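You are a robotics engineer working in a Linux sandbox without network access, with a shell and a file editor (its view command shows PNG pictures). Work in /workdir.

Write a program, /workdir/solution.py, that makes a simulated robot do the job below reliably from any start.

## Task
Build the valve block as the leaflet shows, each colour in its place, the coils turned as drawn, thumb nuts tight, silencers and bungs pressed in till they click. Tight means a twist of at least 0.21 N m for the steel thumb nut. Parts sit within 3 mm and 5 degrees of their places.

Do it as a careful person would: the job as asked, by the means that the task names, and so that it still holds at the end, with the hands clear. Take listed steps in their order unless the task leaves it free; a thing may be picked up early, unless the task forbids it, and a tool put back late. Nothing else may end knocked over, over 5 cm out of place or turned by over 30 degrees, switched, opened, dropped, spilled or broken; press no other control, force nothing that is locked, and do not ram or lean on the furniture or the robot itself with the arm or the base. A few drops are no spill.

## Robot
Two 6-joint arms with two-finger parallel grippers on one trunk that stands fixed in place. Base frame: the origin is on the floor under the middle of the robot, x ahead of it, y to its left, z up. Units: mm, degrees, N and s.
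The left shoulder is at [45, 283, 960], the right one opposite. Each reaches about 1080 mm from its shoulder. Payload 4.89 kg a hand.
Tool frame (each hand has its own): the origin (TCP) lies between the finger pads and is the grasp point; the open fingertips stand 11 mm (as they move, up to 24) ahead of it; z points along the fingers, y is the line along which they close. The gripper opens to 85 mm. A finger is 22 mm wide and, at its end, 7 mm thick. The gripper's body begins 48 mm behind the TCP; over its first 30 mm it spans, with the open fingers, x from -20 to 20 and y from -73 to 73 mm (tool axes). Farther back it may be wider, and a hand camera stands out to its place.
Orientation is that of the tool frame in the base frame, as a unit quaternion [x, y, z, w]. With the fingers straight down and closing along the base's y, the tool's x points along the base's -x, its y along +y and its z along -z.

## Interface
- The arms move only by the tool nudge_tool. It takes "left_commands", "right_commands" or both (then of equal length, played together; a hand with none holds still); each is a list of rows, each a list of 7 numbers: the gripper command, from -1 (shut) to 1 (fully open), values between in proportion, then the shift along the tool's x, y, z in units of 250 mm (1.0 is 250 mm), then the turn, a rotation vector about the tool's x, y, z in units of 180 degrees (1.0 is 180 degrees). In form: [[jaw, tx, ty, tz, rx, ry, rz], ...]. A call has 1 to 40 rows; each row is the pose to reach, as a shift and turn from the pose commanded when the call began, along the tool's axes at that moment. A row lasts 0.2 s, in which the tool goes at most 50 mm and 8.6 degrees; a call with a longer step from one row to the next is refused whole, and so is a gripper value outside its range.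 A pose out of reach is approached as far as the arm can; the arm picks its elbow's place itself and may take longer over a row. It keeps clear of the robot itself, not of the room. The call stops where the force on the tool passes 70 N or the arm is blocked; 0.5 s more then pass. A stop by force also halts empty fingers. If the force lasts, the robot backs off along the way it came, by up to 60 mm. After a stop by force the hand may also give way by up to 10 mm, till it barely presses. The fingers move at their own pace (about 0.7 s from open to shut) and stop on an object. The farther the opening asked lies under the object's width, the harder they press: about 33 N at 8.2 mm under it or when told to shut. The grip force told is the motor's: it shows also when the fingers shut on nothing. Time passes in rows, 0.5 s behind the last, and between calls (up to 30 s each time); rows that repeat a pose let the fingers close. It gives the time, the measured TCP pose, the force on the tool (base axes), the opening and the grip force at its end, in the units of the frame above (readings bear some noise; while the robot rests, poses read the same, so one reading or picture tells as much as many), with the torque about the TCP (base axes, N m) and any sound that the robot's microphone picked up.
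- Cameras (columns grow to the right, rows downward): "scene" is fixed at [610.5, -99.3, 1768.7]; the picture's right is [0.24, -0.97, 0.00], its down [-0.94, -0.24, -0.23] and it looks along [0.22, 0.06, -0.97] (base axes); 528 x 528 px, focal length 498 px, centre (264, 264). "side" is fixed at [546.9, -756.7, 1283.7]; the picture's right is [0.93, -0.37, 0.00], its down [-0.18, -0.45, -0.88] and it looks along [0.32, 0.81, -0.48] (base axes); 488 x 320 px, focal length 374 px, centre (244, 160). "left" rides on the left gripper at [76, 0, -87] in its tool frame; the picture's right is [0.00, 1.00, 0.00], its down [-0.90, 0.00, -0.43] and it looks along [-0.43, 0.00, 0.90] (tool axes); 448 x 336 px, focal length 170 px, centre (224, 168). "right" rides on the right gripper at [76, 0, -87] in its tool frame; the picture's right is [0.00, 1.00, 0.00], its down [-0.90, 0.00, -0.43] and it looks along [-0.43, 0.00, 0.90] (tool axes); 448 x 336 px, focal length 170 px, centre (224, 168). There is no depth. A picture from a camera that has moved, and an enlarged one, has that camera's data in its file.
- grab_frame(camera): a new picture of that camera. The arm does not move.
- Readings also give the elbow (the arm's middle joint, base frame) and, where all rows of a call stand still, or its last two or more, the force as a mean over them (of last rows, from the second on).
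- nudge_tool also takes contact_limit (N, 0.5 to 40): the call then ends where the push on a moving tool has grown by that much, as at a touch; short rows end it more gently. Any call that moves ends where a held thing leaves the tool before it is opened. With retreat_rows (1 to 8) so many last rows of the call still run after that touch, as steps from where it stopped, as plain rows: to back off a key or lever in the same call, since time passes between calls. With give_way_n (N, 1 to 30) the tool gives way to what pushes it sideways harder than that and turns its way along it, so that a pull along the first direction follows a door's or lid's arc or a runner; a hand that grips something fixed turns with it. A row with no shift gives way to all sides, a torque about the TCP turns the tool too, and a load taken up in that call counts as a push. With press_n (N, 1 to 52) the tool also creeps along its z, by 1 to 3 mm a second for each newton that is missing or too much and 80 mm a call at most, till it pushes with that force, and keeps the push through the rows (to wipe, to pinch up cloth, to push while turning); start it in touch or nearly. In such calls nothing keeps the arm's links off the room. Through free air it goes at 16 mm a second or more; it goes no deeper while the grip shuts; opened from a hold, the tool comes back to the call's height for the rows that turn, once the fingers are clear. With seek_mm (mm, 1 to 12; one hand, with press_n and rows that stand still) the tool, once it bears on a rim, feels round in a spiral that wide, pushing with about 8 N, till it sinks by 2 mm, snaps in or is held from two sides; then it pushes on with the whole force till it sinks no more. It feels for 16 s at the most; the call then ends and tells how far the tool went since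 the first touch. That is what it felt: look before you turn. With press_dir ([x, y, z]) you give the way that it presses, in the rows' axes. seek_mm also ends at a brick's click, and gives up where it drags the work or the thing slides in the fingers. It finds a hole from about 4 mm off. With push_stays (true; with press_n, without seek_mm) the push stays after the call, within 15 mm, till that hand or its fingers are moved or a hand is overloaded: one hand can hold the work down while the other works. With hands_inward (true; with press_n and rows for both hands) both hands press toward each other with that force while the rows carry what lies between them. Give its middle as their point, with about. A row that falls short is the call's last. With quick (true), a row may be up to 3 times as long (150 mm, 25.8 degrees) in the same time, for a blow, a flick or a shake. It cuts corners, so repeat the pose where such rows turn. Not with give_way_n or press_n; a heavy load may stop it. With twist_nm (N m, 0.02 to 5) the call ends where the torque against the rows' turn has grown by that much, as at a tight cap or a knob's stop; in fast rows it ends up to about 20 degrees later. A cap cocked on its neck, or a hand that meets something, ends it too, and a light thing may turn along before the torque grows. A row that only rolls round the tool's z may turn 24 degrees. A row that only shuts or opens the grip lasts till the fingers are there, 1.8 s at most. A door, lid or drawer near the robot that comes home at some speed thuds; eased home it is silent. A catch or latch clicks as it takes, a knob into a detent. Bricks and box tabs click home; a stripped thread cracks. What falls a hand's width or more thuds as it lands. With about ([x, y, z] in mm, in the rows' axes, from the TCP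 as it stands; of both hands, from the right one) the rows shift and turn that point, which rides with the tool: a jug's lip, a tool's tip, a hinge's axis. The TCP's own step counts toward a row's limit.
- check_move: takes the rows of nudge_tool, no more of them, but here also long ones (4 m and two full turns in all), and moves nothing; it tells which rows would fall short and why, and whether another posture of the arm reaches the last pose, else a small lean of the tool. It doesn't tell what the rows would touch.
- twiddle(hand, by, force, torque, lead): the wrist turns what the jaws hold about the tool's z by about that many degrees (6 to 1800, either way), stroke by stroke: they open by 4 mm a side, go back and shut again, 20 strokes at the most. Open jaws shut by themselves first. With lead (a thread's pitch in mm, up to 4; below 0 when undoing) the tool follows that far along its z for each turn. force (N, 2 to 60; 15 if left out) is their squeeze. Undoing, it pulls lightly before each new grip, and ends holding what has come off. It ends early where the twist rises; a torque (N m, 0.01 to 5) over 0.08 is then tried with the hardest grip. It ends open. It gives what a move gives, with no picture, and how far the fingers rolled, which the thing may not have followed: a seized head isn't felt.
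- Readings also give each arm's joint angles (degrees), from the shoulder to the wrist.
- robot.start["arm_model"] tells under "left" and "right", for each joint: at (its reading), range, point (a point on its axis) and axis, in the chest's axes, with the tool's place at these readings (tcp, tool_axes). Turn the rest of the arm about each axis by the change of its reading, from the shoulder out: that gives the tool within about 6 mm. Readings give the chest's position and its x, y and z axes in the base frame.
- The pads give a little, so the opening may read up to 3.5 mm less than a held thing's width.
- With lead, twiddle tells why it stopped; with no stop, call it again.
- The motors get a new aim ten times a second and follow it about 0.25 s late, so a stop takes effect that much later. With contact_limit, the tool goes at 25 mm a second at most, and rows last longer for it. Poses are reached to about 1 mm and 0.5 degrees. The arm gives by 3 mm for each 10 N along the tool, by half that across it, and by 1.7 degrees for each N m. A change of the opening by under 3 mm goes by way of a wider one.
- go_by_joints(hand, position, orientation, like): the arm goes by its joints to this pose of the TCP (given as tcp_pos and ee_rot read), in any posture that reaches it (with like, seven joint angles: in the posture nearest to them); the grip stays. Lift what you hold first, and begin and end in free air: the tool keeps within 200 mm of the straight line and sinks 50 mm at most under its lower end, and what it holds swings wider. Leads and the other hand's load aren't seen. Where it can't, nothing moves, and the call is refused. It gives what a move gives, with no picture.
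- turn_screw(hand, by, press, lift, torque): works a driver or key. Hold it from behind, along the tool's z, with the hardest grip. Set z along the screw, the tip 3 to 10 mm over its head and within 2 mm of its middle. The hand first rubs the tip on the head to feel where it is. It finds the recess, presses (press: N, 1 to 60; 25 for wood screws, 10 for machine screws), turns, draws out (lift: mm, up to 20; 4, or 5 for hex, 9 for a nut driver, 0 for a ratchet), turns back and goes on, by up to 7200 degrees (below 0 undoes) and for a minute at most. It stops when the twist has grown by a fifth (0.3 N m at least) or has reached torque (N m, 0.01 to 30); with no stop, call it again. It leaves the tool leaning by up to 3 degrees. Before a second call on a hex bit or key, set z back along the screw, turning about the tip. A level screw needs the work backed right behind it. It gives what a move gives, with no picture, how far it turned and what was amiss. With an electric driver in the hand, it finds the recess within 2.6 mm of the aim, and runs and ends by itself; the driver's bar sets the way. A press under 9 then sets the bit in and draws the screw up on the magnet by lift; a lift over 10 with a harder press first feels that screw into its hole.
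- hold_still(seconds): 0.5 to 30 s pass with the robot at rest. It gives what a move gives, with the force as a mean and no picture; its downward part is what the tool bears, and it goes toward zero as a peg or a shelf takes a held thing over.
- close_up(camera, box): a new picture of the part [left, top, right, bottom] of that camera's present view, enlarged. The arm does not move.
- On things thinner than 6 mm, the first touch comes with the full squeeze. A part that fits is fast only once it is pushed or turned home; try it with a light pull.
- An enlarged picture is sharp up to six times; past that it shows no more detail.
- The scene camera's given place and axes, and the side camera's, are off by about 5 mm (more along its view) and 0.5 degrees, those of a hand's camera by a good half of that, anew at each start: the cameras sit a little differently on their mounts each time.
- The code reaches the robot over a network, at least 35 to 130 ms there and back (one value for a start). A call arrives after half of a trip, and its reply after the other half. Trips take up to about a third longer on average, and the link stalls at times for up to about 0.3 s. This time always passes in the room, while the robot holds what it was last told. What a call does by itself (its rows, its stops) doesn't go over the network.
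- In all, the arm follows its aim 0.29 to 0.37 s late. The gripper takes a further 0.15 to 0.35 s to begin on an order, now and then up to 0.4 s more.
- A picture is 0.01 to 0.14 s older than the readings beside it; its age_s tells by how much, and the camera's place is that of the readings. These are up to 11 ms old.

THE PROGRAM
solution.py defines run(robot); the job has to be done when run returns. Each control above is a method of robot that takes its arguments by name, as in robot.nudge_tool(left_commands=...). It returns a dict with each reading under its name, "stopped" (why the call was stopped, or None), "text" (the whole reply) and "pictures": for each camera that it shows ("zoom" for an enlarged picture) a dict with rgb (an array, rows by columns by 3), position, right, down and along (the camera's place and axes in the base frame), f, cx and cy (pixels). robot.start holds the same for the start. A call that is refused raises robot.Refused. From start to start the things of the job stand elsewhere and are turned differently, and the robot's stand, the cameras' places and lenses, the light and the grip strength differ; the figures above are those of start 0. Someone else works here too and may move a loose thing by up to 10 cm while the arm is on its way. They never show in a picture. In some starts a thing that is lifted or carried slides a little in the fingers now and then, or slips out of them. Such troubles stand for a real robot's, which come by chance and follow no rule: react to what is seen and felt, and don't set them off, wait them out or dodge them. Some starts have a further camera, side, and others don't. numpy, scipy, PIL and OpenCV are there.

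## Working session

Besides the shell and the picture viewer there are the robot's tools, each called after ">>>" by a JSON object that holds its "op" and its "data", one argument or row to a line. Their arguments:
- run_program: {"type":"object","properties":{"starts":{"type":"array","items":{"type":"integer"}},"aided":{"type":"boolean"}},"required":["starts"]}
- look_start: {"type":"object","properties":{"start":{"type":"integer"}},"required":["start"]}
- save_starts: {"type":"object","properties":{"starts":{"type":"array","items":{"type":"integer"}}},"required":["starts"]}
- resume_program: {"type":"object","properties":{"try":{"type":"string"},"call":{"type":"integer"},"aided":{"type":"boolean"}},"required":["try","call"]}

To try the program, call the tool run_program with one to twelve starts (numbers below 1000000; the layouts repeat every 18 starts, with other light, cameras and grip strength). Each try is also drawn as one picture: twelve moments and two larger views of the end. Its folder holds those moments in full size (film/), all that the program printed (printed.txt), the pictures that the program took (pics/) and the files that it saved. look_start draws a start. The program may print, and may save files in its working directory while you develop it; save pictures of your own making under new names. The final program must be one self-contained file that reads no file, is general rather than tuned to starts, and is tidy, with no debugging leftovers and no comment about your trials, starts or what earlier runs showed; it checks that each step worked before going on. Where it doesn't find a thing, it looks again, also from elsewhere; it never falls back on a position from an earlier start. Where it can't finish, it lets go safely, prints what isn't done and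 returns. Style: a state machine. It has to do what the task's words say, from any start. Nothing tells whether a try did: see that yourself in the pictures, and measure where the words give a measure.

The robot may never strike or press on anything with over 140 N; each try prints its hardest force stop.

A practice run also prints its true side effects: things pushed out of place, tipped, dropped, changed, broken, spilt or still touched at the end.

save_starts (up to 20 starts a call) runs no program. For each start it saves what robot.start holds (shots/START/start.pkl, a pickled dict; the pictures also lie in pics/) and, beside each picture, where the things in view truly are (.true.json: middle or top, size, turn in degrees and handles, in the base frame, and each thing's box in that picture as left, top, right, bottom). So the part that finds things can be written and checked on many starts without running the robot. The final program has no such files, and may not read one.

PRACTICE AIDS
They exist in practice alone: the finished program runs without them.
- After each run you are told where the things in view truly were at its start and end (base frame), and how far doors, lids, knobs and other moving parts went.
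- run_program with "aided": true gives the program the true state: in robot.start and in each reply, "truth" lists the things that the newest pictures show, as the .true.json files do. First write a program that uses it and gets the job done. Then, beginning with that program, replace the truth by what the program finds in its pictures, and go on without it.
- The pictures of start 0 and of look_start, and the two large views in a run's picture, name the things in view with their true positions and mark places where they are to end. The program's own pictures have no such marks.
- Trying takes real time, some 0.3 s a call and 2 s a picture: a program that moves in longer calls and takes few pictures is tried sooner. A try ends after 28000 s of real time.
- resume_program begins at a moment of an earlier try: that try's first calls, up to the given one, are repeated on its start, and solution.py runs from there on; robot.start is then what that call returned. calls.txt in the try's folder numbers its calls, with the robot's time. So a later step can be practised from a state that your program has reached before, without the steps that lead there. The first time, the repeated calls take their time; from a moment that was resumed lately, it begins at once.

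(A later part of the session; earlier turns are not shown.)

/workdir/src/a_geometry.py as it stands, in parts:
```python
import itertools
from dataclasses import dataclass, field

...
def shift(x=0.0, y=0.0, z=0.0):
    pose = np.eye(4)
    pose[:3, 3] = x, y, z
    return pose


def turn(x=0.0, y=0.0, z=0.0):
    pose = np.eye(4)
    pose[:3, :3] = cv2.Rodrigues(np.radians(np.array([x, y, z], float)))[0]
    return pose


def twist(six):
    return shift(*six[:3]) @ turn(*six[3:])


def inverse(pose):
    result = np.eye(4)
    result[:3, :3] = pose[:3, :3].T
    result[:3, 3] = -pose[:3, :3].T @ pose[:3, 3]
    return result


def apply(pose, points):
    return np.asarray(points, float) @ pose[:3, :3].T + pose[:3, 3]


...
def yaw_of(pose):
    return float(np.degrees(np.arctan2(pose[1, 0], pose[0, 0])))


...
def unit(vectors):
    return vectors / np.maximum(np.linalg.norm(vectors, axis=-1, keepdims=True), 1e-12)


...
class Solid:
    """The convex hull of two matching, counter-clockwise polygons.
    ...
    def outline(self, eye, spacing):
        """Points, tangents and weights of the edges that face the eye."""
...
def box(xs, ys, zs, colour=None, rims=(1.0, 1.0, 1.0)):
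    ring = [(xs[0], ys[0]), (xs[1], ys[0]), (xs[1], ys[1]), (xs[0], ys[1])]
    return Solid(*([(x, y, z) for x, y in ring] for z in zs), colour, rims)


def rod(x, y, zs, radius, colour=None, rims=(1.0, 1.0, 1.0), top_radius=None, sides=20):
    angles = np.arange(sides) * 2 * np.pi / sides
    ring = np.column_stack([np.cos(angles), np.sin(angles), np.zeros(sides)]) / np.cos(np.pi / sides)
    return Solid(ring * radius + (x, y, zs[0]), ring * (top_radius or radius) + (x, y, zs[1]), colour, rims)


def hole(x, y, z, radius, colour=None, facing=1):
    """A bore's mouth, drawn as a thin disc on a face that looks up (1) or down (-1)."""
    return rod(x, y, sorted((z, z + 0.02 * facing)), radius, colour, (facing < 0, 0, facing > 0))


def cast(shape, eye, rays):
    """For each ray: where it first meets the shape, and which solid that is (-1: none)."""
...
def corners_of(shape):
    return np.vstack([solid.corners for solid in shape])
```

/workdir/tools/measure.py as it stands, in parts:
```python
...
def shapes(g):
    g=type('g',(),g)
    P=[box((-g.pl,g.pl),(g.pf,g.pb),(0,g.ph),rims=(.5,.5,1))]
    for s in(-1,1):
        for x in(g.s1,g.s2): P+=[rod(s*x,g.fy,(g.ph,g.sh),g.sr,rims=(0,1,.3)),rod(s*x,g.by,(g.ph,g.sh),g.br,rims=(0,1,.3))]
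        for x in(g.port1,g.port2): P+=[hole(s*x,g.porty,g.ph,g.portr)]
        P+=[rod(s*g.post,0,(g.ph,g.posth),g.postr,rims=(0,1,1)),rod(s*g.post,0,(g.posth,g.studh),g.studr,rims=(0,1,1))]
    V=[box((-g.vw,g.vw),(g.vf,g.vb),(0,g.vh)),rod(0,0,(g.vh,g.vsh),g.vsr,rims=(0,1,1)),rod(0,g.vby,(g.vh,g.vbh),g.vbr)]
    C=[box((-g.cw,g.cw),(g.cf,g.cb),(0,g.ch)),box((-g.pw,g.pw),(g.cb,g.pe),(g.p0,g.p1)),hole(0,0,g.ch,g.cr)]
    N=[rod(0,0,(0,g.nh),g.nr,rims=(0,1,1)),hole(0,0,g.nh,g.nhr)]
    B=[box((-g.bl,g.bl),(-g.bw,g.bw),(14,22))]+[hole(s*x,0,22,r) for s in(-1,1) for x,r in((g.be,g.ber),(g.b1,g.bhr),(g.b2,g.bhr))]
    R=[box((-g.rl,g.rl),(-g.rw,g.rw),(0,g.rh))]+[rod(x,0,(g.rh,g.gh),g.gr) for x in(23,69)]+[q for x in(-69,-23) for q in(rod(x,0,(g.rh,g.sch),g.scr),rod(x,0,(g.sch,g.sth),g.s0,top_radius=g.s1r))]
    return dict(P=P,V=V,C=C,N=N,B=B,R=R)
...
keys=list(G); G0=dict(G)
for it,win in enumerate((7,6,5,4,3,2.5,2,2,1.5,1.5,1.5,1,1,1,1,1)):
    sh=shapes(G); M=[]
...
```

View /tmp/a.png

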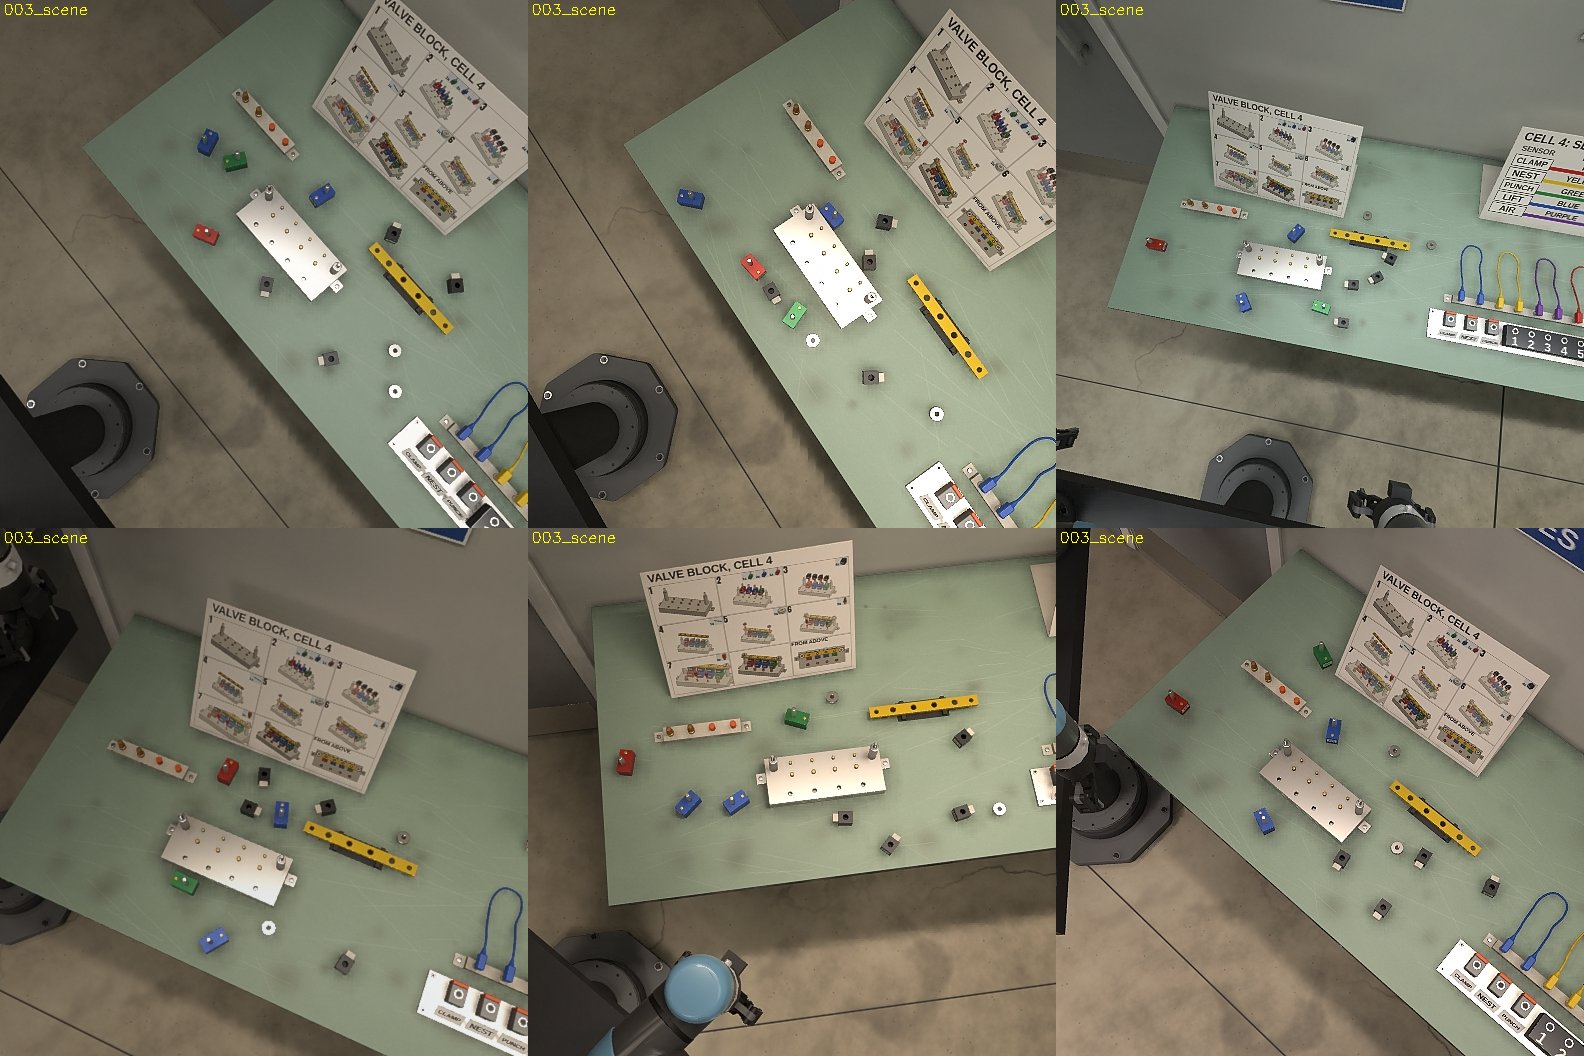

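```bash
cd /workdir; cat > /tmp/m.py <<'E'
import pickle,numpy as np,cv2
from scipy.optimize import least_squares
exec(open('src/a_geometry.py').read())
d=pickle.load(open('shots/0/start.pkl','rb'))['pictures']
def ray(c,u,v): return unit(c['along']+c['right']*(u-c['cx'])/c['f']+c['down']*(v-c['cy'])/c['f'])
T=inverse(shift(1160,-46,740)@turn(0,0,-86))
c=d['scene']
for u,v,z in((203,152,740),(392,183,740),(202,11,1005),(437,47,1005)):
    r=ray(c,u,v); print(apply(T,c['position']+r*(z-c['position'][2])/r[2]).round())
L=pickle.load(open('runs/005_start0/log.pkl','rb'))
ims=[]
for i in(25,27,29):
    c=L[i]; s=c['state']; H=np.eye(4); H[:3,:3]=Rotation.from_quat(s['right_ee_rot']).as_matrix(); H[:3,3]=s['right_tcp_pos']
    a,z=np.meshgrid(np.arange(-110,110,.4),np.arange(-180,40,.4))
    P=apply(H,np.stack([a,0*a,z],-1) if i==29 else np.stack([0*a,a,z],-1))-c['position']
    w=P@c['along']; im=cv2.remap(c['rgb'],(P@c['right']/w*c['f']+c['cx']).astype('f'),(P@c['down']/w*c['f']+c['cy']).astype('f'),1)
    im=(255*(im/255)**.6).astype(np.uint8); im[::50,::3]=(255,255,0); im[::3,25::50]=(255,255,0); im[450]=(255,0,0); im[:,275]=(255,0,0); ims.append(im)
cv2.imwrite('/tmp/a.png',np.hstack(ims)[:,:,::-1])
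E
python3 /tmp/m.py; sed -i 's/nh=12/nh=15,n0=4/; s/N=\[rod(0,0,(0,g.nh),g.nr,rims=(0,1,1))/N=[rod(0,0,(g.n0,g.nh),g.nr,rims=(1,1,1))/; s/^G\[.Z.\]=740/G["Z"]=740; G.update(left0=-4.7,left1=-2.4,left2=3.3)/; s/(7,6,5,4,3,2.5/(3,3,3,3,3,2.5/' tools/measure.py; cp /tmp/a.png /tmp/b.png; python3 tools/measure.py | grep -o "'[nN][a-z0-9]*': [-0-9.]*" | tr '\n' ' '
```

```text
[-207.  -86.    0.]
[219. -85.   0.]
[-207.   61.  265.]
[214.  62. 265.]
'nr': 13.67 'nh': 14.47 'n0': 4.16 'nhr': 5.09 'Nx': 972.41 'Ny': -8.59 'Na': -3.02 
```

View /tmp/b.png

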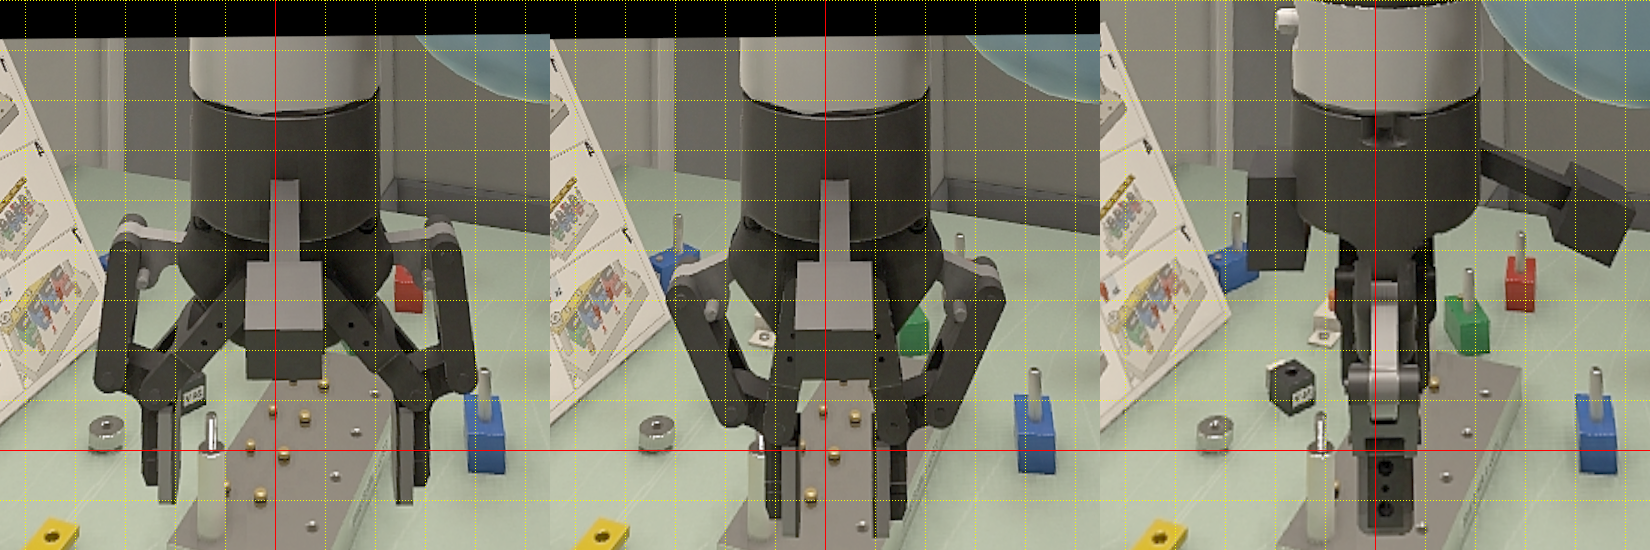

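```bash
cd /workdir; cat > src/b_models.py <<'E'
# ----------------------------------------------------------------------------
# The product. Block frame: origin on the bench between the two posts, x from
# the leaflet's left to its right, y from the ports towards the posts, z up.
# ----------------------------------------------------------------------------

BENCH_HEIGHT = 740.0
PLATE_TOP, VALVE_TOP, POST_TOP, BAR_TOP, STUD_TOP = 30.0, 60.0, 86.0, 94.0, 107.0
STATIONS = (-69.0, -23.0, 23.0, 69.0)
POSTS = (-106.0, 106.0)
PORTS, PORT_ROW = (-78.0, -26.0, 26.0, 78.0), -60.0
RACK_SLOTS, RACK_TOP = (-69.0, -23.0, 23.0, 69.0), 16.0
PIN_LENGTH = 12.0
CRADLE_TOP = 14.0
THREAD_PITCH = 1.25
TIGHT_NM = 0.21

FOOT = (0.4, 1.0, 1.0)
STANDING = (0.0, 1.0, 1.0)
DOMED = (0.0, 1.0, 0.3)
UNSEEN = (0.0, 0.0, 0.0)

BLOCK = ([box((-124, 124), (-78, 24), (0, PLATE_TOP - 0.3), 'grey', (0.3, 0.3, 1)),
          box((-146, 146), (-23, 2), (0, 6), None, UNSEEN)]
         + [rod(x, y, (PLATE_TOP, 38), radius, 'brass', DOMED)
            for x in STATIONS for y, radius in ((-20, 4.4), (6, 3.4))]
         + [hole(x, PORT_ROW, PLATE_TOP - 0.3, 4.8) for x in PORTS]
         + [rod(x, 0, (PLATE_TOP, POST_TOP), 8.9, None, STANDING) for x in POSTS]
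         + [rod(x, 0, (POST_TOP, STUD_TOP), 3.9, None, STANDING) for x in POSTS])
RACK = [box((-85, 85), (-16, 16), (0, RACK_TOP), 'grey', FOOT), box((-108, 108), (-12, 12), (0, 4), 'grey', (0, 0, 0.4))]
CRADLE = [box((-58, 58), (-21, 21), (0, 4))] + [box((x - 5, x + 5), (-21, 21), (0, 19)) for x in (-46, 46)]
LEAFLET = [Solid(*([(x, 0, 0), (x, 193, 0), (x, 150, 265)] for x in (-211, 211)), 'grey')]

UPRIGHT = np.eye(4)
INVERTED = turn(y=180)
ON_SIDES = (turn(y=90), turn(y=-90))


@dataclass(eq=False)
class Kind:
    """A sort of part, in a frame at the foot of its axis, turned as it sits on the block."""
    name: str
    shape: list
    colour: str
    grips: tuple             # (the axis that the fingers close along, width, point between the pads)
    symmetry: float = 360.0  # the turn about z that leaves it alike; 0 for a round part
    tumbles: tuple = ()      # how it may lie other than upright
    entry: float = 0.0       # height over its seat at which it first meets its mate
    push: float = 6.0        # force that seats it
    clicks: bool = False

    def __post_init__(self):
        self.corners = corners_of(self.shape)
        self.centre = self.shape[0].centre


def valve_kind(colour):
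    shape = [box((-14, 14), (-32, 18), (0, 30), colour, FOOT), rod(0, 0, (30, 67), 5, None, DOMED),
             rod(0, -24, (30, 32.5), 3.3, 'brass'), box((-10, 10), (-32.05, -32), (9, 22), None, UNSEEN)]
    return Kind(colour + ' valve', shape, colour, ((1, 50, (0, -7, 16)), (0, 28, (0, -7, 16))),
                tumbles=ON_SIDES + (turn(x=90), turn(x=-90)), entry=8, push=16)


VALVES = {colour: valve_kind(colour) for colour in ('red', 'blue', 'green')}
COIL = Kind('coil', [box((-13, 13), (-15, 15), (0, 26), 'dark', FOOT), box((-8.8, 8.8), (15, 26.8), (4.5, 21.5), 'pale'),
                     hole(0, 0, 26, 5.4, 'dark'), hole(0, 0, 0, 5.4, 'dark', -1),
                     box((-10, 10), (-15.05, -15), (7, 19), None, UNSEEN)],
            'grey', ((1, 42, (0, 6, 14)), (0, 26, (0, 0, 14))),
            tumbles=ON_SIDES + (turn(x=90), turn(x=-90)), entry=38, push=5)
BAR = Kind('clamp bar', [box((-121, 121), (-12, 12), (0, 8), 'yellow', FOOT)]
           + [hole(x, 0, 8, 5.9) for x in STATIONS] + [hole(x, 0, 8, 4.8) for x in POSTS],
           'yellow', tuple((1, 24, (x, 0, 4)) for x in (0, -23, 23, -46, 46, -69, 69)),
           symmetry=180, tumbles=(turn(x=90),), entry=21, push=8)
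NUT = Kind('thumb nut', [rod(0, 0, (4, 14.7), 13.8, None, (0.3, 0.6, 0)), rod(0, 0, (0, 4), 9, None, UNSEEN),
                         hole(0, 0, 14.7, 13.8, 'grey'), hole(0, 0, 14.75, 5.1)],
           'grey', ((1, 28, (0, 0, 9.5)),), symmetry=0, entry=13, push=4)
SILENCER = Kind('silencer', [rod(0, 0, (21, 40.5), 6.9, 'bronze', STANDING, 5.4), rod(0, 0, (12, 21), 7.8, 'brass', FOOT),
                             rod(0, 0, (0, 12), 3.8, 'brass', (0.3, 1, 0))],
                'bronze', ((1, 16, (0, 0, 19)),), symmetry=0, tumbles=(turn(x=95),), entry=12, push=20, clicks=True)
BUNG = Kind('bung', [rod(0, 0, (12, 27.7), 6.8, 'orange', FOOT), rod(0, 0, (0, 12), 3.8, 'orange', (0.3, 1, 0))],
            'orange', ((1, 14, (0, 0, 21)),), symmetry=0, tumbles=(turn(x=90), INVERTED), entry=12, push=20, clicks=True)
KINDS = (*VALVES.values(), BAR, COIL, NUT, SILENCER, BUNG)

BUILD_ORDER = ([(VALVES[colour], shift(x, 0, PLATE_TOP)) for colour, x in zip(('red', 'blue', 'blue', 'green'), STATIONS)]
               + [(COIL, shift(x, 0, VALVE_TOP)) for x in STATIONS]
               + [(BAR, shift(0, 0, POST_TOP))]
               + [(NUT, shift(x, 0, BAR_TOP)) for x in POSTS]
               + [(kind, shift(PORTS[port], PORT_ROW, PLATE_TOP - PIN_LENGTH))
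                  for kind, port in ((SILENCER, 0), (SILENCER, 3), (BUNG, 1), (BUNG, 2))])

# ----------------------------------------------------------------------------
# The gripper, in its tool frame
# ----------------------------------------------------------------------------

FULL_OPENING = 85.0


def fingertip(width):
    """How far the fingertips stand ahead of the TCP at this opening."""
    return float(np.sqrt(57.15 ** 2 - (width / 2 - 4.9) ** 2)) - 32.6


def gripper_boxes(width):
    tip, half = fingertip(width), width / 2
    finger = [((-11, 11), (half, half + 7), (tip - 38, tip)),
              ((-8, 8), (half + 7, half + 13.5), (tip - 42, tip - 5)),
              ((-19.5, 19.5), (half + 1, half + 15), (tip - 72, tip - 38)),
              ((-14, 14), (half + 15, half + 33), (tip - 62, tip - 42))]
    mirrored = [(xs, (-ys[1], -ys[0]), zs) for xs, ys, zs in finger]
    return finger + mirrored + [((-20, 20), (-73, 73), (-95, -48))]


HAND_BOXES = [((36, 102), (-14, 14), (-122, -79)), ((-56, -32), (-14, 14), (-122, -79)), ((-34, 34), (-34, 34), (-180, -90))]


def gripper_shape(width):
    return [box(*((low - 0.8, high + 0.8) for low, high in spans)) for spans in gripper_boxes(width)]


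def box_skin(spans, spacing):
    """Points spread over a box's faces."""
    axes = [np.linspace(low, high, int((high - low) // spacing) + 2) for low, high in spans]
    grid = np.stack(np.meshgrid(*axes, indexing='ij'), axis=-1)
    outer = np.ones(grid.shape[:3], bool)
    outer[1:-1, 1:-1, 1:-1] = False
    return grid[outer]


E
cat > src/c_vision.py <<'E'
# ----------------------------------------------------------------------------
# Pictures
# ----------------------------------------------------------------------------

BENCH_TINT = np.array([-0.195, -0.105])

# Hue range (degrees, in the plane of log red/green and log blue/green) and least saturation.
HUES = {'red': (-22, 15, 0.5), 'orange': (-58, -20, 0.6), 'bronze': (-82, -55, 0.45), 'brass': (-100, -55, 0.3),
        'yellow': (-100, -76, 0.7), 'green': (-172, -120, 0.5), 'blue': (100, 150, 0.45)}


def ramp(values, low, high):
    return np.clip((values - low) / (high - low), 0, 1).astype(np.float32)


def chroma_of(rgb):
    logs = np.log(rgb + 4)
    return np.dstack([logs[..., 0] - logs[..., 1], logs[..., 2] - logs[..., 1]])


def colour_cast(rgb):
    """The camera's tint, taken from the pale green of the bench."""
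    smooth = cv2.GaussianBlur(rgb.astype(np.float32), (0, 0), 2)
    chroma = chroma_of(smooth)[(smooth[..., 1] > 50) & (smooth.max(axis=2) < 235)]
    green = chroma[np.abs(chroma.sum(axis=1) - BENCH_TINT.sum()) < 0.13]
    if len(green) < 500:
        return np.zeros(2)
    middle = np.median(green, axis=0)
    for _ in range(4):
        middle = np.median(chroma[np.linalg.norm(chroma - middle, axis=1) < 0.08], axis=0)
    return middle - BENCH_TINT


def stated_pose(data):
    left, _, right = np.linalg.svd(np.array([data['right'], data['down'], data['along']], float).T)
    pose = shift(*data['position'])
    pose[:3, :3] = left @ right
    return pose


class Picture:
    """An image with its camera's pose. `screens` lists (shape, pose) of what rides in front of the lens."""

    def __init__(self, data, correction, tint, screens=()):
        self.rgb = np.asarray(data['rgb'], np.float32)
        self.stated = stated_pose(data)
        self.pose = self.stated @ correction
        self.focal = float(data['f'])
        self.middle = np.array([data['cx'], data['cy']], float) - 0.5
        self.size = np.array(self.rgb.shape[1::-1])
        self.tint = tint
        self.screens = list(screens)

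    @property
    def eye(self):
        return self.pose[:3, 3]

    @cached_property
    def tones(self):
        return cv2.GaussianBlur(16 * np.sqrt(self.rgb + 6), (0, 0), 0.9)

    @cached_property
    def grain(self):
        return max(1.6, float(np.median(np.linalg.norm(self.tones[::3, 2:] - self.tones[::3, :-2], axis=2))))

    @cached_property
    def colours(self):
        """For each colour name, how much each pixel has that colour (0 to 1)."""
        smooth = cv2.GaussianBlur(self.rgb, (0, 0), 1.0)
        chroma = chroma_of(smooth) - self.tint
        light = smooth.mean(axis=2)
        saturation = np.linalg.norm(chroma, axis=2)
        hue = np.degrees(np.arctan2(chroma[..., 1], chroma[..., 0]))
        lit = ramp(smooth.max(axis=2), 22, 36)
        glare = ramp(smooth.max(axis=2), 240, 252)
        maps = {name: lit * ramp(saturation, least * 0.85, least * 1.15) * ramp(hue, low - 4, low + 4) * ramp(hue, high + 4, high - 4)
                for name, (low, high, least) in HUES.items()}
        greenness = chroma.sum(axis=2) / BENCH_TINT.sum()
        maps['bench'] = (lit * (1 - glare) * ramp(greenness, 0.45, 0.7)
                         * ramp(np.linalg.norm(chroma - BENCH_TINT, axis=2), 0.22, 0.15))
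        maps['grey'] = (1 - maps['bench']) * (1 - lit * ramp(saturation, 0.27, 0.4))
        bench_light = np.median(light[maps['bench'] > 0.5]) if maps['bench'].mean() > 0.02 else 130.0
        maps['dark'] = maps['grey'] * ramp(light / bench_light, 1.1, 0.7)
        maps['pale'] = maps['grey'] * ramp(light / bench_light, 0.45, 0.85)
        return maps

    def pixels(self, local):
        return local[..., :2] / np.maximum(local[..., 2:], 1.0) * self.focal + self.middle

    def project(self, points):
        return self.pixels(apply(inverse(self.pose), points))

    def rays(self, pixels):
        flat = (np.asarray(pixels, float) - self.middle) / self.focal
        return np.concatenate([flat, np.ones(flat.shape[:-1] + (1,))], axis=-1) @ self.pose[:3, :3].T

    def on_level(self, pixel, height):
        ray = self.rays(pixel)
        return self.eye + ray * (height - self.eye[2]) / min(ray[2], -1e-3)

    def holds(self, pixels, border=0):
        return np.all((pixels >= border) & (pixels <= self.size - 1 - border), axis=-1)

    def scale(self, point):
        """Pixels for each mm at this point."""
        return self.focal / max(20.0, (point - self.eye) @ self.pose[:3, 2])

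    def colour_at(self, name, pixels):
        pixels = np.clip(pixels, -9, 9999).astype(np.float32)
        return cv2.remap(self.colours[name], pixels[..., 0], pixels[..., 1], cv2.INTER_LINEAR)

    def trace(self, shape, pose, rays):
        return cast(shape, apply(inverse(pose), self.eye), rays @ pose[:3, :3])

    def cover(self, others, rays):
        """Along each ray, where it first meets a screen or one of the other (shape, pose)."""
        depth = np.full(len(rays), np.inf)
        for shape, pose in [*self.screens, *others]:
            depth = np.minimum(depth, self.trace(shape, pose, rays)[0])
        return depth


def level_grid(centre, reach, step):
    """A square of level points round the centre; rows run along y, columns along x."""
    line = np.arange(-int(reach / step), int(reach / step) + 1) * step
    xs, ys = np.meshgrid(line, line)
    return np.dstack([xs, ys, np.zeros(xs.shape)]) + centre


# ----------------------------------------------------------------------------
# Fitting a shape's edges to a picture
# ----------------------------------------------------------------------------


class EdgeMatch:
    """Pairs points on a shape's visible edges with the picture's edges within `window` mm."""

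    def __init__(self, picture, shape, pose, window, others=()):
        self.picture = picture
        eye = apply(inverse(pose), picture.eye)
        scale = picture.scale(apply(pose, shape[0].centre))
        outlines = [solid.outline(eye, max(1.5, 4 / scale)) for solid in shape]
        points, tangents, weights = (np.concatenate(column) for column in zip(*outlines))
        world = apply(pose, points)
        pixels = picture.project(world)
        shown = (picture.holds(pixels, 3) & (cast(shape, eye, points - eye)[0] > 0.997)
                 & (picture.cover(others, world - picture.eye) > 0.995))
        points, tangents, weights, pixels = points[shown], tangents[shown], weights[shown], pixels[shown]
        self.expected = float(weights.sum())
        self.reach = int(max(2, round(window * scale)))
        self.tolerance = max(1.0, 0.4 * scale)
        self.points, self.weights, self.targets = points, weights, pixels
        self.normals = unit(picture.project(apply(pose, points + 0.1 * tangents)) - pixels)[:, ::-1] * (-1, 1)
        if len(points):
            self._search()

    def _search(self):
        steps = np.arange(-self.reach - 2, self.reach + 3)
        lines = (self.targets[:, None] + self.normals[:, None] * steps[:, None]).astype(np.float32)
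        profile = cv2.remap(self.picture.tones, lines[..., 0], lines[..., 1], cv2.INTER_LINEAR,
                            borderMode=cv2.BORDER_REPLICATE)
        contrast = np.linalg.norm(profile[:, 2:] - profile[:, :-2], axis=2)
        before, here, after = contrast[:, :-2], contrast[:, 1:-1], contrast[:, 2:]
        peaks = (here > before) & (here >= after) & (here > 2.8 * self.picture.grain)
        merit = np.where(peaks, np.sqrt(here) * np.exp(-(steps[2:-2] / self.reach) ** 2), 0)
        best = np.arange(len(merit)), merit.argmax(axis=1)
        bend = np.minimum(before[best] - 2 * here[best] + after[best], -1e-6)
        offset = steps[2:-2][best[1]] + np.clip(0.5 * (before[best] - after[best]) / bend, -1, 1)
        self.targets = self.targets + self.normals * offset[:, None]
        self.found = self.weights * peaks[best]
        self.weights = self.found * np.minimum(1, here[best] / 25)

    def errors(self, in_camera):
        return np.sum((self.picture.pixels(apply(in_camera, self.points)) - self.targets) * self.normals, axis=1)

    def share(self, pose):
        """The part of the shape's visible edges that the picture confirms."""
        if self.expected < 8:
            return 0.0
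        close = np.abs(self.errors(inverse(self.picture.pose) @ pose)) < self.tolerance
        return float(self.found[close].sum() / self.expected)


def solve(matches, in_camera, values, spread, rounds=3):
    """Robust least squares on edge matches; `in_camera(match, values)` is the shape's pose in that camera."""
    def errors(trial):
        return np.concatenate([match.errors(in_camera(match, trial)) for match in matches])

    weights = np.concatenate([match.weights for match in matches])
    slack = np.concatenate([np.full(len(match.weights), max(0.7, match.reach / 4)) for match in matches])
    spread = np.asarray(spread, float)
    free = np.flatnonzero(spread)
    values = np.array(values, float)
    for _ in range(rounds):
        error = errors(values)
        slopes = np.array([(errors(values + 0.01 * np.eye(len(values))[i]) - error) / 0.01 for i in free])
        weighted = slopes * weights / (slack ** 2 + error ** 2) / 4
        prior = spread[free] ** -2
        values[free] -= np.linalg.solve(weighted @ slopes.T + np.diag(prior), weighted @ error + prior * values[free])
    return values


def refine(picture, shape, pose, spread, windows, others=(), axes=None):
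    """Fits the pose; `spread` is the doubt in shift and turn along `axes` (the base's if None).

    Gives the pose and the share of the edges that match.
    """
    pivot = shift(*apply(pose, shape[0].centre))
    if axes is not None:
        pivot[:3, :3] = axes[:3, :3]
    ahead, behind = inverse(picture.pose) @ pivot, inverse(pivot) @ pose
    values = np.zeros(6)
    for window in windows:
        match = EdgeMatch(picture, shape, pose, window, others)
        if match.expected < 8:
            return pose, 0.0
        values = solve([match], lambda _, trial: ahead @ twist(trial) @ behind, values, spread)
        pose = pivot @ twist(values) @ behind
    return pose, match.share(pose)


ON_LEVEL = (5, 5, 0, 0, 0, 10)

# ----------------------------------------------------------------------------
# Finding things
# ----------------------------------------------------------------------------


def find_slabs(picture, colour, size, centre, reach, yaws=range(0, 180, 3), others=(), count=1):
    """Poses of the level rectangles of this colour that stand out best from the bench round them."""
    step = 2.5
    grid = level_grid(centre, reach, step)
    pixels = picture.project(grid)
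    open_view = picture.holds(pixels) & np.isinf(picture.cover(others, grid.reshape(-1, 3) - picture.eye)).reshape(grid.shape[:2])
    inside = (2 * picture.colour_at(colour, pixels) - 1) * open_view
    outside = (2 * picture.colour_at('bench', pixels) - 1) * open_view if colour == 'grey' else -inside
    half = np.array(size) / 2
    patch = level_grid(np.zeros(3), np.hypot(*half) + 18, step)
    best, best_yaw = np.full(inside.shape, -np.inf), np.zeros(inside.shape)
    for yaw in yaws:
        beyond = (np.abs(apply(turn(z=-yaw), patch)[..., :2]) - half).max(axis=2)
        slab, ring = beyond <= 0, (beyond > 0) & (beyond < 14)
        score = sum(cv2.filter2D(image, -1, (mask / mask.sum()).astype(np.float32), borderType=cv2.BORDER_CONSTANT)
                    for image, mask in ((inside, slab), (outside, ring)))
        best_yaw[score > best] = yaw
        best = np.maximum(best, score)
    peaks = sorted(zip(*np.nonzero((best == ndimage.maximum_filter(best, 21)) & (best > 0.4))), key=lambda at: -best[at])
    return [shift(*grid[at]) @ turn(z=best_yaw[at]) for at in peaks[:count]]


def best_fit(picture, shape, guesses, spread, windows, others=()):
    fits = [refine(picture, shape, guess, spread, windows, others) for guess in guesses]
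    return max(fits, key=lambda fit: fit[1], default=(None, 0.0))


def block_guesses(picture, centre, reach, yaws=range(0, 180, 3), count=1):
    plate = BLOCK[0]
    slabs = find_slabs(picture, 'grey', np.ptp(plate.corners, axis=0)[:2], centre + (0, 0, PLATE_TOP), reach, yaws, count=count)
    return [[slab @ turn(z=way) @ shift(0, -plate.centre[1], -PLATE_TOP) for way in (0, 180)] for slab in slabs]


def find_leaflet(picture, block):
    """The leaflet stands behind the block: a board with bench before and beside its foot."""
    along, up = np.linspace(-200, 200, 17), np.linspace(0.03, 0.4, 6)
    slope = LEAFLET[0].corners[2] * (0, 1, 1)
    board = [(x, 0, 0) + slope * rise for x in along for rise in (0.02, 0.5, 0.95)]
    board += [(x, 0, 0) + slope * rise for x in (-204, 204) for rise in up]
    bench = [(x, -8, 0) for x in along] + [(x, 0, 0) + slope * rise for x in (-220, 220) for rise in up]
    spots = apply(block, level_grid(np.array([0, 300, 0]), 300, 6).reshape(-1, 1, 3))
    guesses = []
    for yaw in yaw_of(block) + np.arange(-30, 31, 2):
        on_board, on_bench = (picture.project(spots + apply(turn(z=yaw), points)) for points in (board, bench))
        score = picture.colour_at('bench', on_bench).mean(axis=1) - 2 * picture.colour_at('bench', on_board).mean(axis=1)
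        score += picture.colour_at('pale', on_board).mean(axis=1)
        guesses.append((score.max(), shift(*spots[score.argmax(), 0]) @ turn(z=yaw)))
    score, pose = max(guesses, key=lambda guess: guess[0])
    return refine(picture, LEAFLET, pose, (5, 5, 0, 0, 0, 2), (8, 6, 4))[0] if score > 0.8 else None


class Patch:
    """A coarse grid of pixels round a point, on which shapes are compared with the picture's colours."""

    def __init__(self, picture, kind, point, others):
        self.picture, self.kind = picture, kind
        radius = np.linalg.norm(kind.corners - kind.centre, axis=1).max()
        cell = max(0.9, radius / 45, min(radius / 22, 1.6))
        self.step = cell * picture.scale(point)
        self.slide = int(12 / cell)
        line = np.arange(-int(1.2 * radius / cell) - self.slide - 3, int(1.2 * radius / cell) + self.slide + 4)
        self.grid = np.dstack(np.meshgrid(line, line)) * self.step + picture.project(point)
        self.rays = picture.rays(self.grid).reshape(-1, 3)
        cover = picture.cover(others, self.rays).reshape(self.grid.shape[:2])
        self.empty = picture.holds(self.grid) & np.isinf(cover)
        self.shown = picture.holds(self.grid) & (cover > picture.focal / picture.scale(point))
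        telling = self.empty if kind.colour == 'grey' else self.shown
        self.evidence = {solid.colour: (2 * picture.colour_at(solid.colour, self.grid) - 1) * telling
                         for solid in kind.shape if solid.colour}
        self.spill = picture.colour_at(kind.colour, self.grid) * self.empty

    def compare(self, pose, slide=0):
        """The best agreement (1: perfect) within `slide` cells, and the pose moved there."""
        index = self.picture.trace(self.kind.shape, pose, self.rays)[1].reshape(self.grid.shape[:2])
        body = (index >= 0).astype(np.uint8)
        inner = np.s_[slide:len(index) - slide, slide:len(index) - slide]

        def overlap(image, mask):
            return cv2.matchTemplate(image, mask[inner].astype(np.float32), cv2.TM_CCORR)

        score = -overlap(self.spill, cv2.dilate(body, np.ones((7, 7))) - cv2.dilate(body, np.ones((3, 3))))
        whole = seen = 1.0
        for number, solid in enumerate(self.kind.shape):
            if solid.colour:
                mask = index == number
                score += overlap(self.evidence[solid.colour], mask)
                whole, seen = whole + mask.sum(), seen + (mask & self.shown).sum()
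        row, column = np.unravel_index(score.argmax(), score.shape)
        centre = apply(pose, self.kind.centre)
        pixel = self.picture.project(centre) + (np.array([column, row]) - slide) * self.step
        moved = shift(*(self.picture.on_level(pixel, centre[2]) - centre)) @ pose if slide else pose
        return float(score.max() / max(seen, 0.6 * whole)), moved


@dataclass(eq=False)
class Sighting:
    kind: Kind
    pose: np.ndarray
    colours: float
    edges: float

    @property
    def score(self):
        return self.colours + self.edges

    @property
    def sure(self):
        return self.colours > 0.45 and self.edges > 0.5 and self.score > (1.35 if self.kind.colour == 'grey' else 1.15)

    @property
    def centre(self):
        return apply(self.pose, self.kind.centre)


def lying(kind, attitude, yaw, point, level):
    """The pose of a part that rests on this level with its centre over the point."""
    pose = turn(z=yaw) @ attitude
    centre = apply(pose, kind.centre)
    return shift(point[0] - centre[0], point[1] - centre[1], level - apply(pose, kind.corners)[:, 2].min()) @ pose


def identify(picture, kind, guesses, others, spread=ON_LEVEL):
    """Tries these rough poses of one part and gives the best sighting."""
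    patch = Patch(picture, kind, apply(guesses[0], kind.centre), others)
    rough = sorted((patch.compare(guess, patch.slide) for guess in guesses), key=lambda found: -found[0])
    sightings = [Sighting(kind, rough[0][1], rough[0][0], 0.0)]
    for agreement, pose in rough[:4]:
        if agreement > max(0.25, rough[0][0] - 0.2):
            pose, edges = refine(picture, kind.shape, pose, spread, (4, 3, 2, 1.2, 1), others)
            sightings.append(Sighting(kind, pose, patch.compare(pose)[0], edges))
    return max(sightings, key=lambda sighting: sighting.score)


def seeds(picture, colour, grid, allowed, others, size):
    """Points of the level grid at which a patch of this colour, `size` cells wide, is seen."""
    pixels = picture.project(grid)
    amount = picture.colour_at(colour, pixels) * allowed
    marked = amount > 0.2
    amount[marked] *= np.isinf(picture.cover(others, grid[marked] - picture.eye))
    amount = cv2.GaussianBlur(amount, (0, 0), size / 3)
    labels, count = ndimage.label((amount >= ndimage.maximum_filter(amount, int(size))) & (amount > 0.35))
    return [grid[labels == label].mean(axis=0) for label in range(1, count + 1)]


def rough_poses(kind, attitudes, point, level):
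    poses = []
    for attitude in attitudes:
        period = kind.symmetry or (1 if abs(attitude[2, 2]) > 0.9 else 360)
        poses += [lying(kind, attitude, yaw, point, level) for yaw in np.arange(0, period, 15)]
    return poses


E
sed -i 's/^import itertools/import itertools/; s/^from dataclasses import dataclass, field/from dataclasses import dataclass\nfrom functools import cached_property, lru_cache/' src/a_geometry.py
cat > tools/t1.py <<'E'
import pickle,glob,time,sys
for f in('a_geometry','b_models','c_vision'): exec(open(f'src/{f}.py').read())
def draw(im,pic,shape,pose,col=(255,0,255)):
    eye=apply(inverse(pose),pic.eye)
    p=np.concatenate([s.outline(eye,2/pic.scale(pose[:3,3]))[0] for s in shape])
    if len(p):
      for u in pic.project(apply(pose,p[cast(shape,eye,p-eye)[0]>.997])): cv2.circle(im,tuple(np.round(u).astype(int)),0,col,-1)
if __name__=='__main__':
  ims=[]
  for R in sorted(glob.glob('runs/009*')):
    L=pickle.load(open(R+'/log.pkl','rb')); t=time.time()
    tint=colour_cast(L[0]['rgb']); pic=Picture(L[0],np.eye(4),tint)
    gs=block_guesses(pic,np.array([750,0,740.]),700,count=3)
    fits=[best_fit(pic,BLOCK,g,(8,8,8,.5,.5,3),(8,6,4,3,2)) for g in gs]
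    block=fits[0][0]; lf=find_leaflet(pic,block)
    others=[(BLOCK,block),(LEAFLET,lf)]
    rk=[refine(pic,RACK,g@shift(z=-16),ON_LEVEL,(6,4,3,2)) for g in find_slabs(pic,'grey',(205,30),block[:3,3]+(0,0,16),600,others=others,count=3)]
    br=find_slabs(pic,'yellow',(242,24),block[:3,3]+(0,0,22),600,others=others)
    print(R,tint.round(2),[round(f[1],2) for f in fits],block[:3,3].round(),round(yaw_of(block),1),'leaf',(inverse(block)@lf)[:3,3].round(),round(yaw_of(inverse(block)@lf)),'rack',[((inverse(block)@p)[:2,3].round(),round(s,2)) for p,s in rk],(inverse(block)@br[0])[:2,3].round(),round(time.time()-t,1))
    im=L[0]['rgb'].copy(); m=pic.colours
    im=sum(m[k][...,None]*np.array(c) for k,c in dict(bench=(0,60,0),grey=(100,100,100),pale=(80,80,80),red=(255,0,0),green=(0,255,0),blue=(0,0,255),yellow=(255,255,0),orange=(255,120,0),bronze=(0,255,255)).items()).clip(0,255).astype(np.uint8)
    draw(im,pic,BLOCK,block); draw(im,pic,LEAFLET,lf); ims.append(im)
  cv2.imwrite('/tmp/a.png',np.vstack([np.hstack(ims[:3]),np.hstack(ims[3:6])])[:,:,::-1])
E
python3 tools/t1.py
```

```text
runs/009_start19 [ 0.1  -0.04] [0.8, 0.38, 0.51] [840. -44. 736.] -90.0 leaf [ -4. 236.  -0.] 3 rack [(array([-245.,  113.]), 0.76), (array([ 543., -134.]), 0.54), (array([ 15., 588.]), 0.39)] [240. 102.] 6.4
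runs/009_start21 [ 0.13 -0.07] [0.78, 0.52, 0.51] [847. -63. 736.] -90.0 leaf [ -8. 239.  -0.] 4 rack [(array([-245.,  113.]), 0.87), (array([-484.,  260.]), 0.4), (array([541., -84.]), 0.52)] [240. 102.] 6.5
runs/009_start24 [ 0.07 -0.01] [0.83, 0.48, 0.53] [832.   4. 732.] -90.2 leaf [-60. 178.  -0.] -4 rack [(array([-244.,  113.]), 0.74), (array([573., 321.]), 0.54), (array([573., 322.]), 0.59)] [240. 101.] 6.8
runs/009_start25 [ 0.14 -0.09] [0.78, 0.42, 0.54] [751. 186. 738.] -0.6 leaf [ -1. 227.  -0.] 0 rack [(array([-245.,  113.]), 0.74), (array([-297., -259.]), 0.45), (array([ 543., -134.]), 0.49)] [239. 102.] 6.3
runs/009_start28 [ 0.16 -0.09] [0.83, 0.42, 0.47] [ 809. -186.  743.] -45.0 leaf [-101.  215.   -0.] 3 rack [(array([-251.,  114.]), 0.95), (array([-493.,  264.]), 0.4), (array([-550.,  279.]), 0.13)] [240. 102.] 6.4
runs/009_start35 [ 0.15 -0.06] [0.82, 0.56, 0.52] [ 749. -253.  731.] -44.8 leaf [ 43. 243.   0.] 2 rack [(array([-244.,  113.]), 0.69), (array([ 542., -135.]), 0.45), (array([585., -27.]), 0.45)] [241. 102.] 6.9
```

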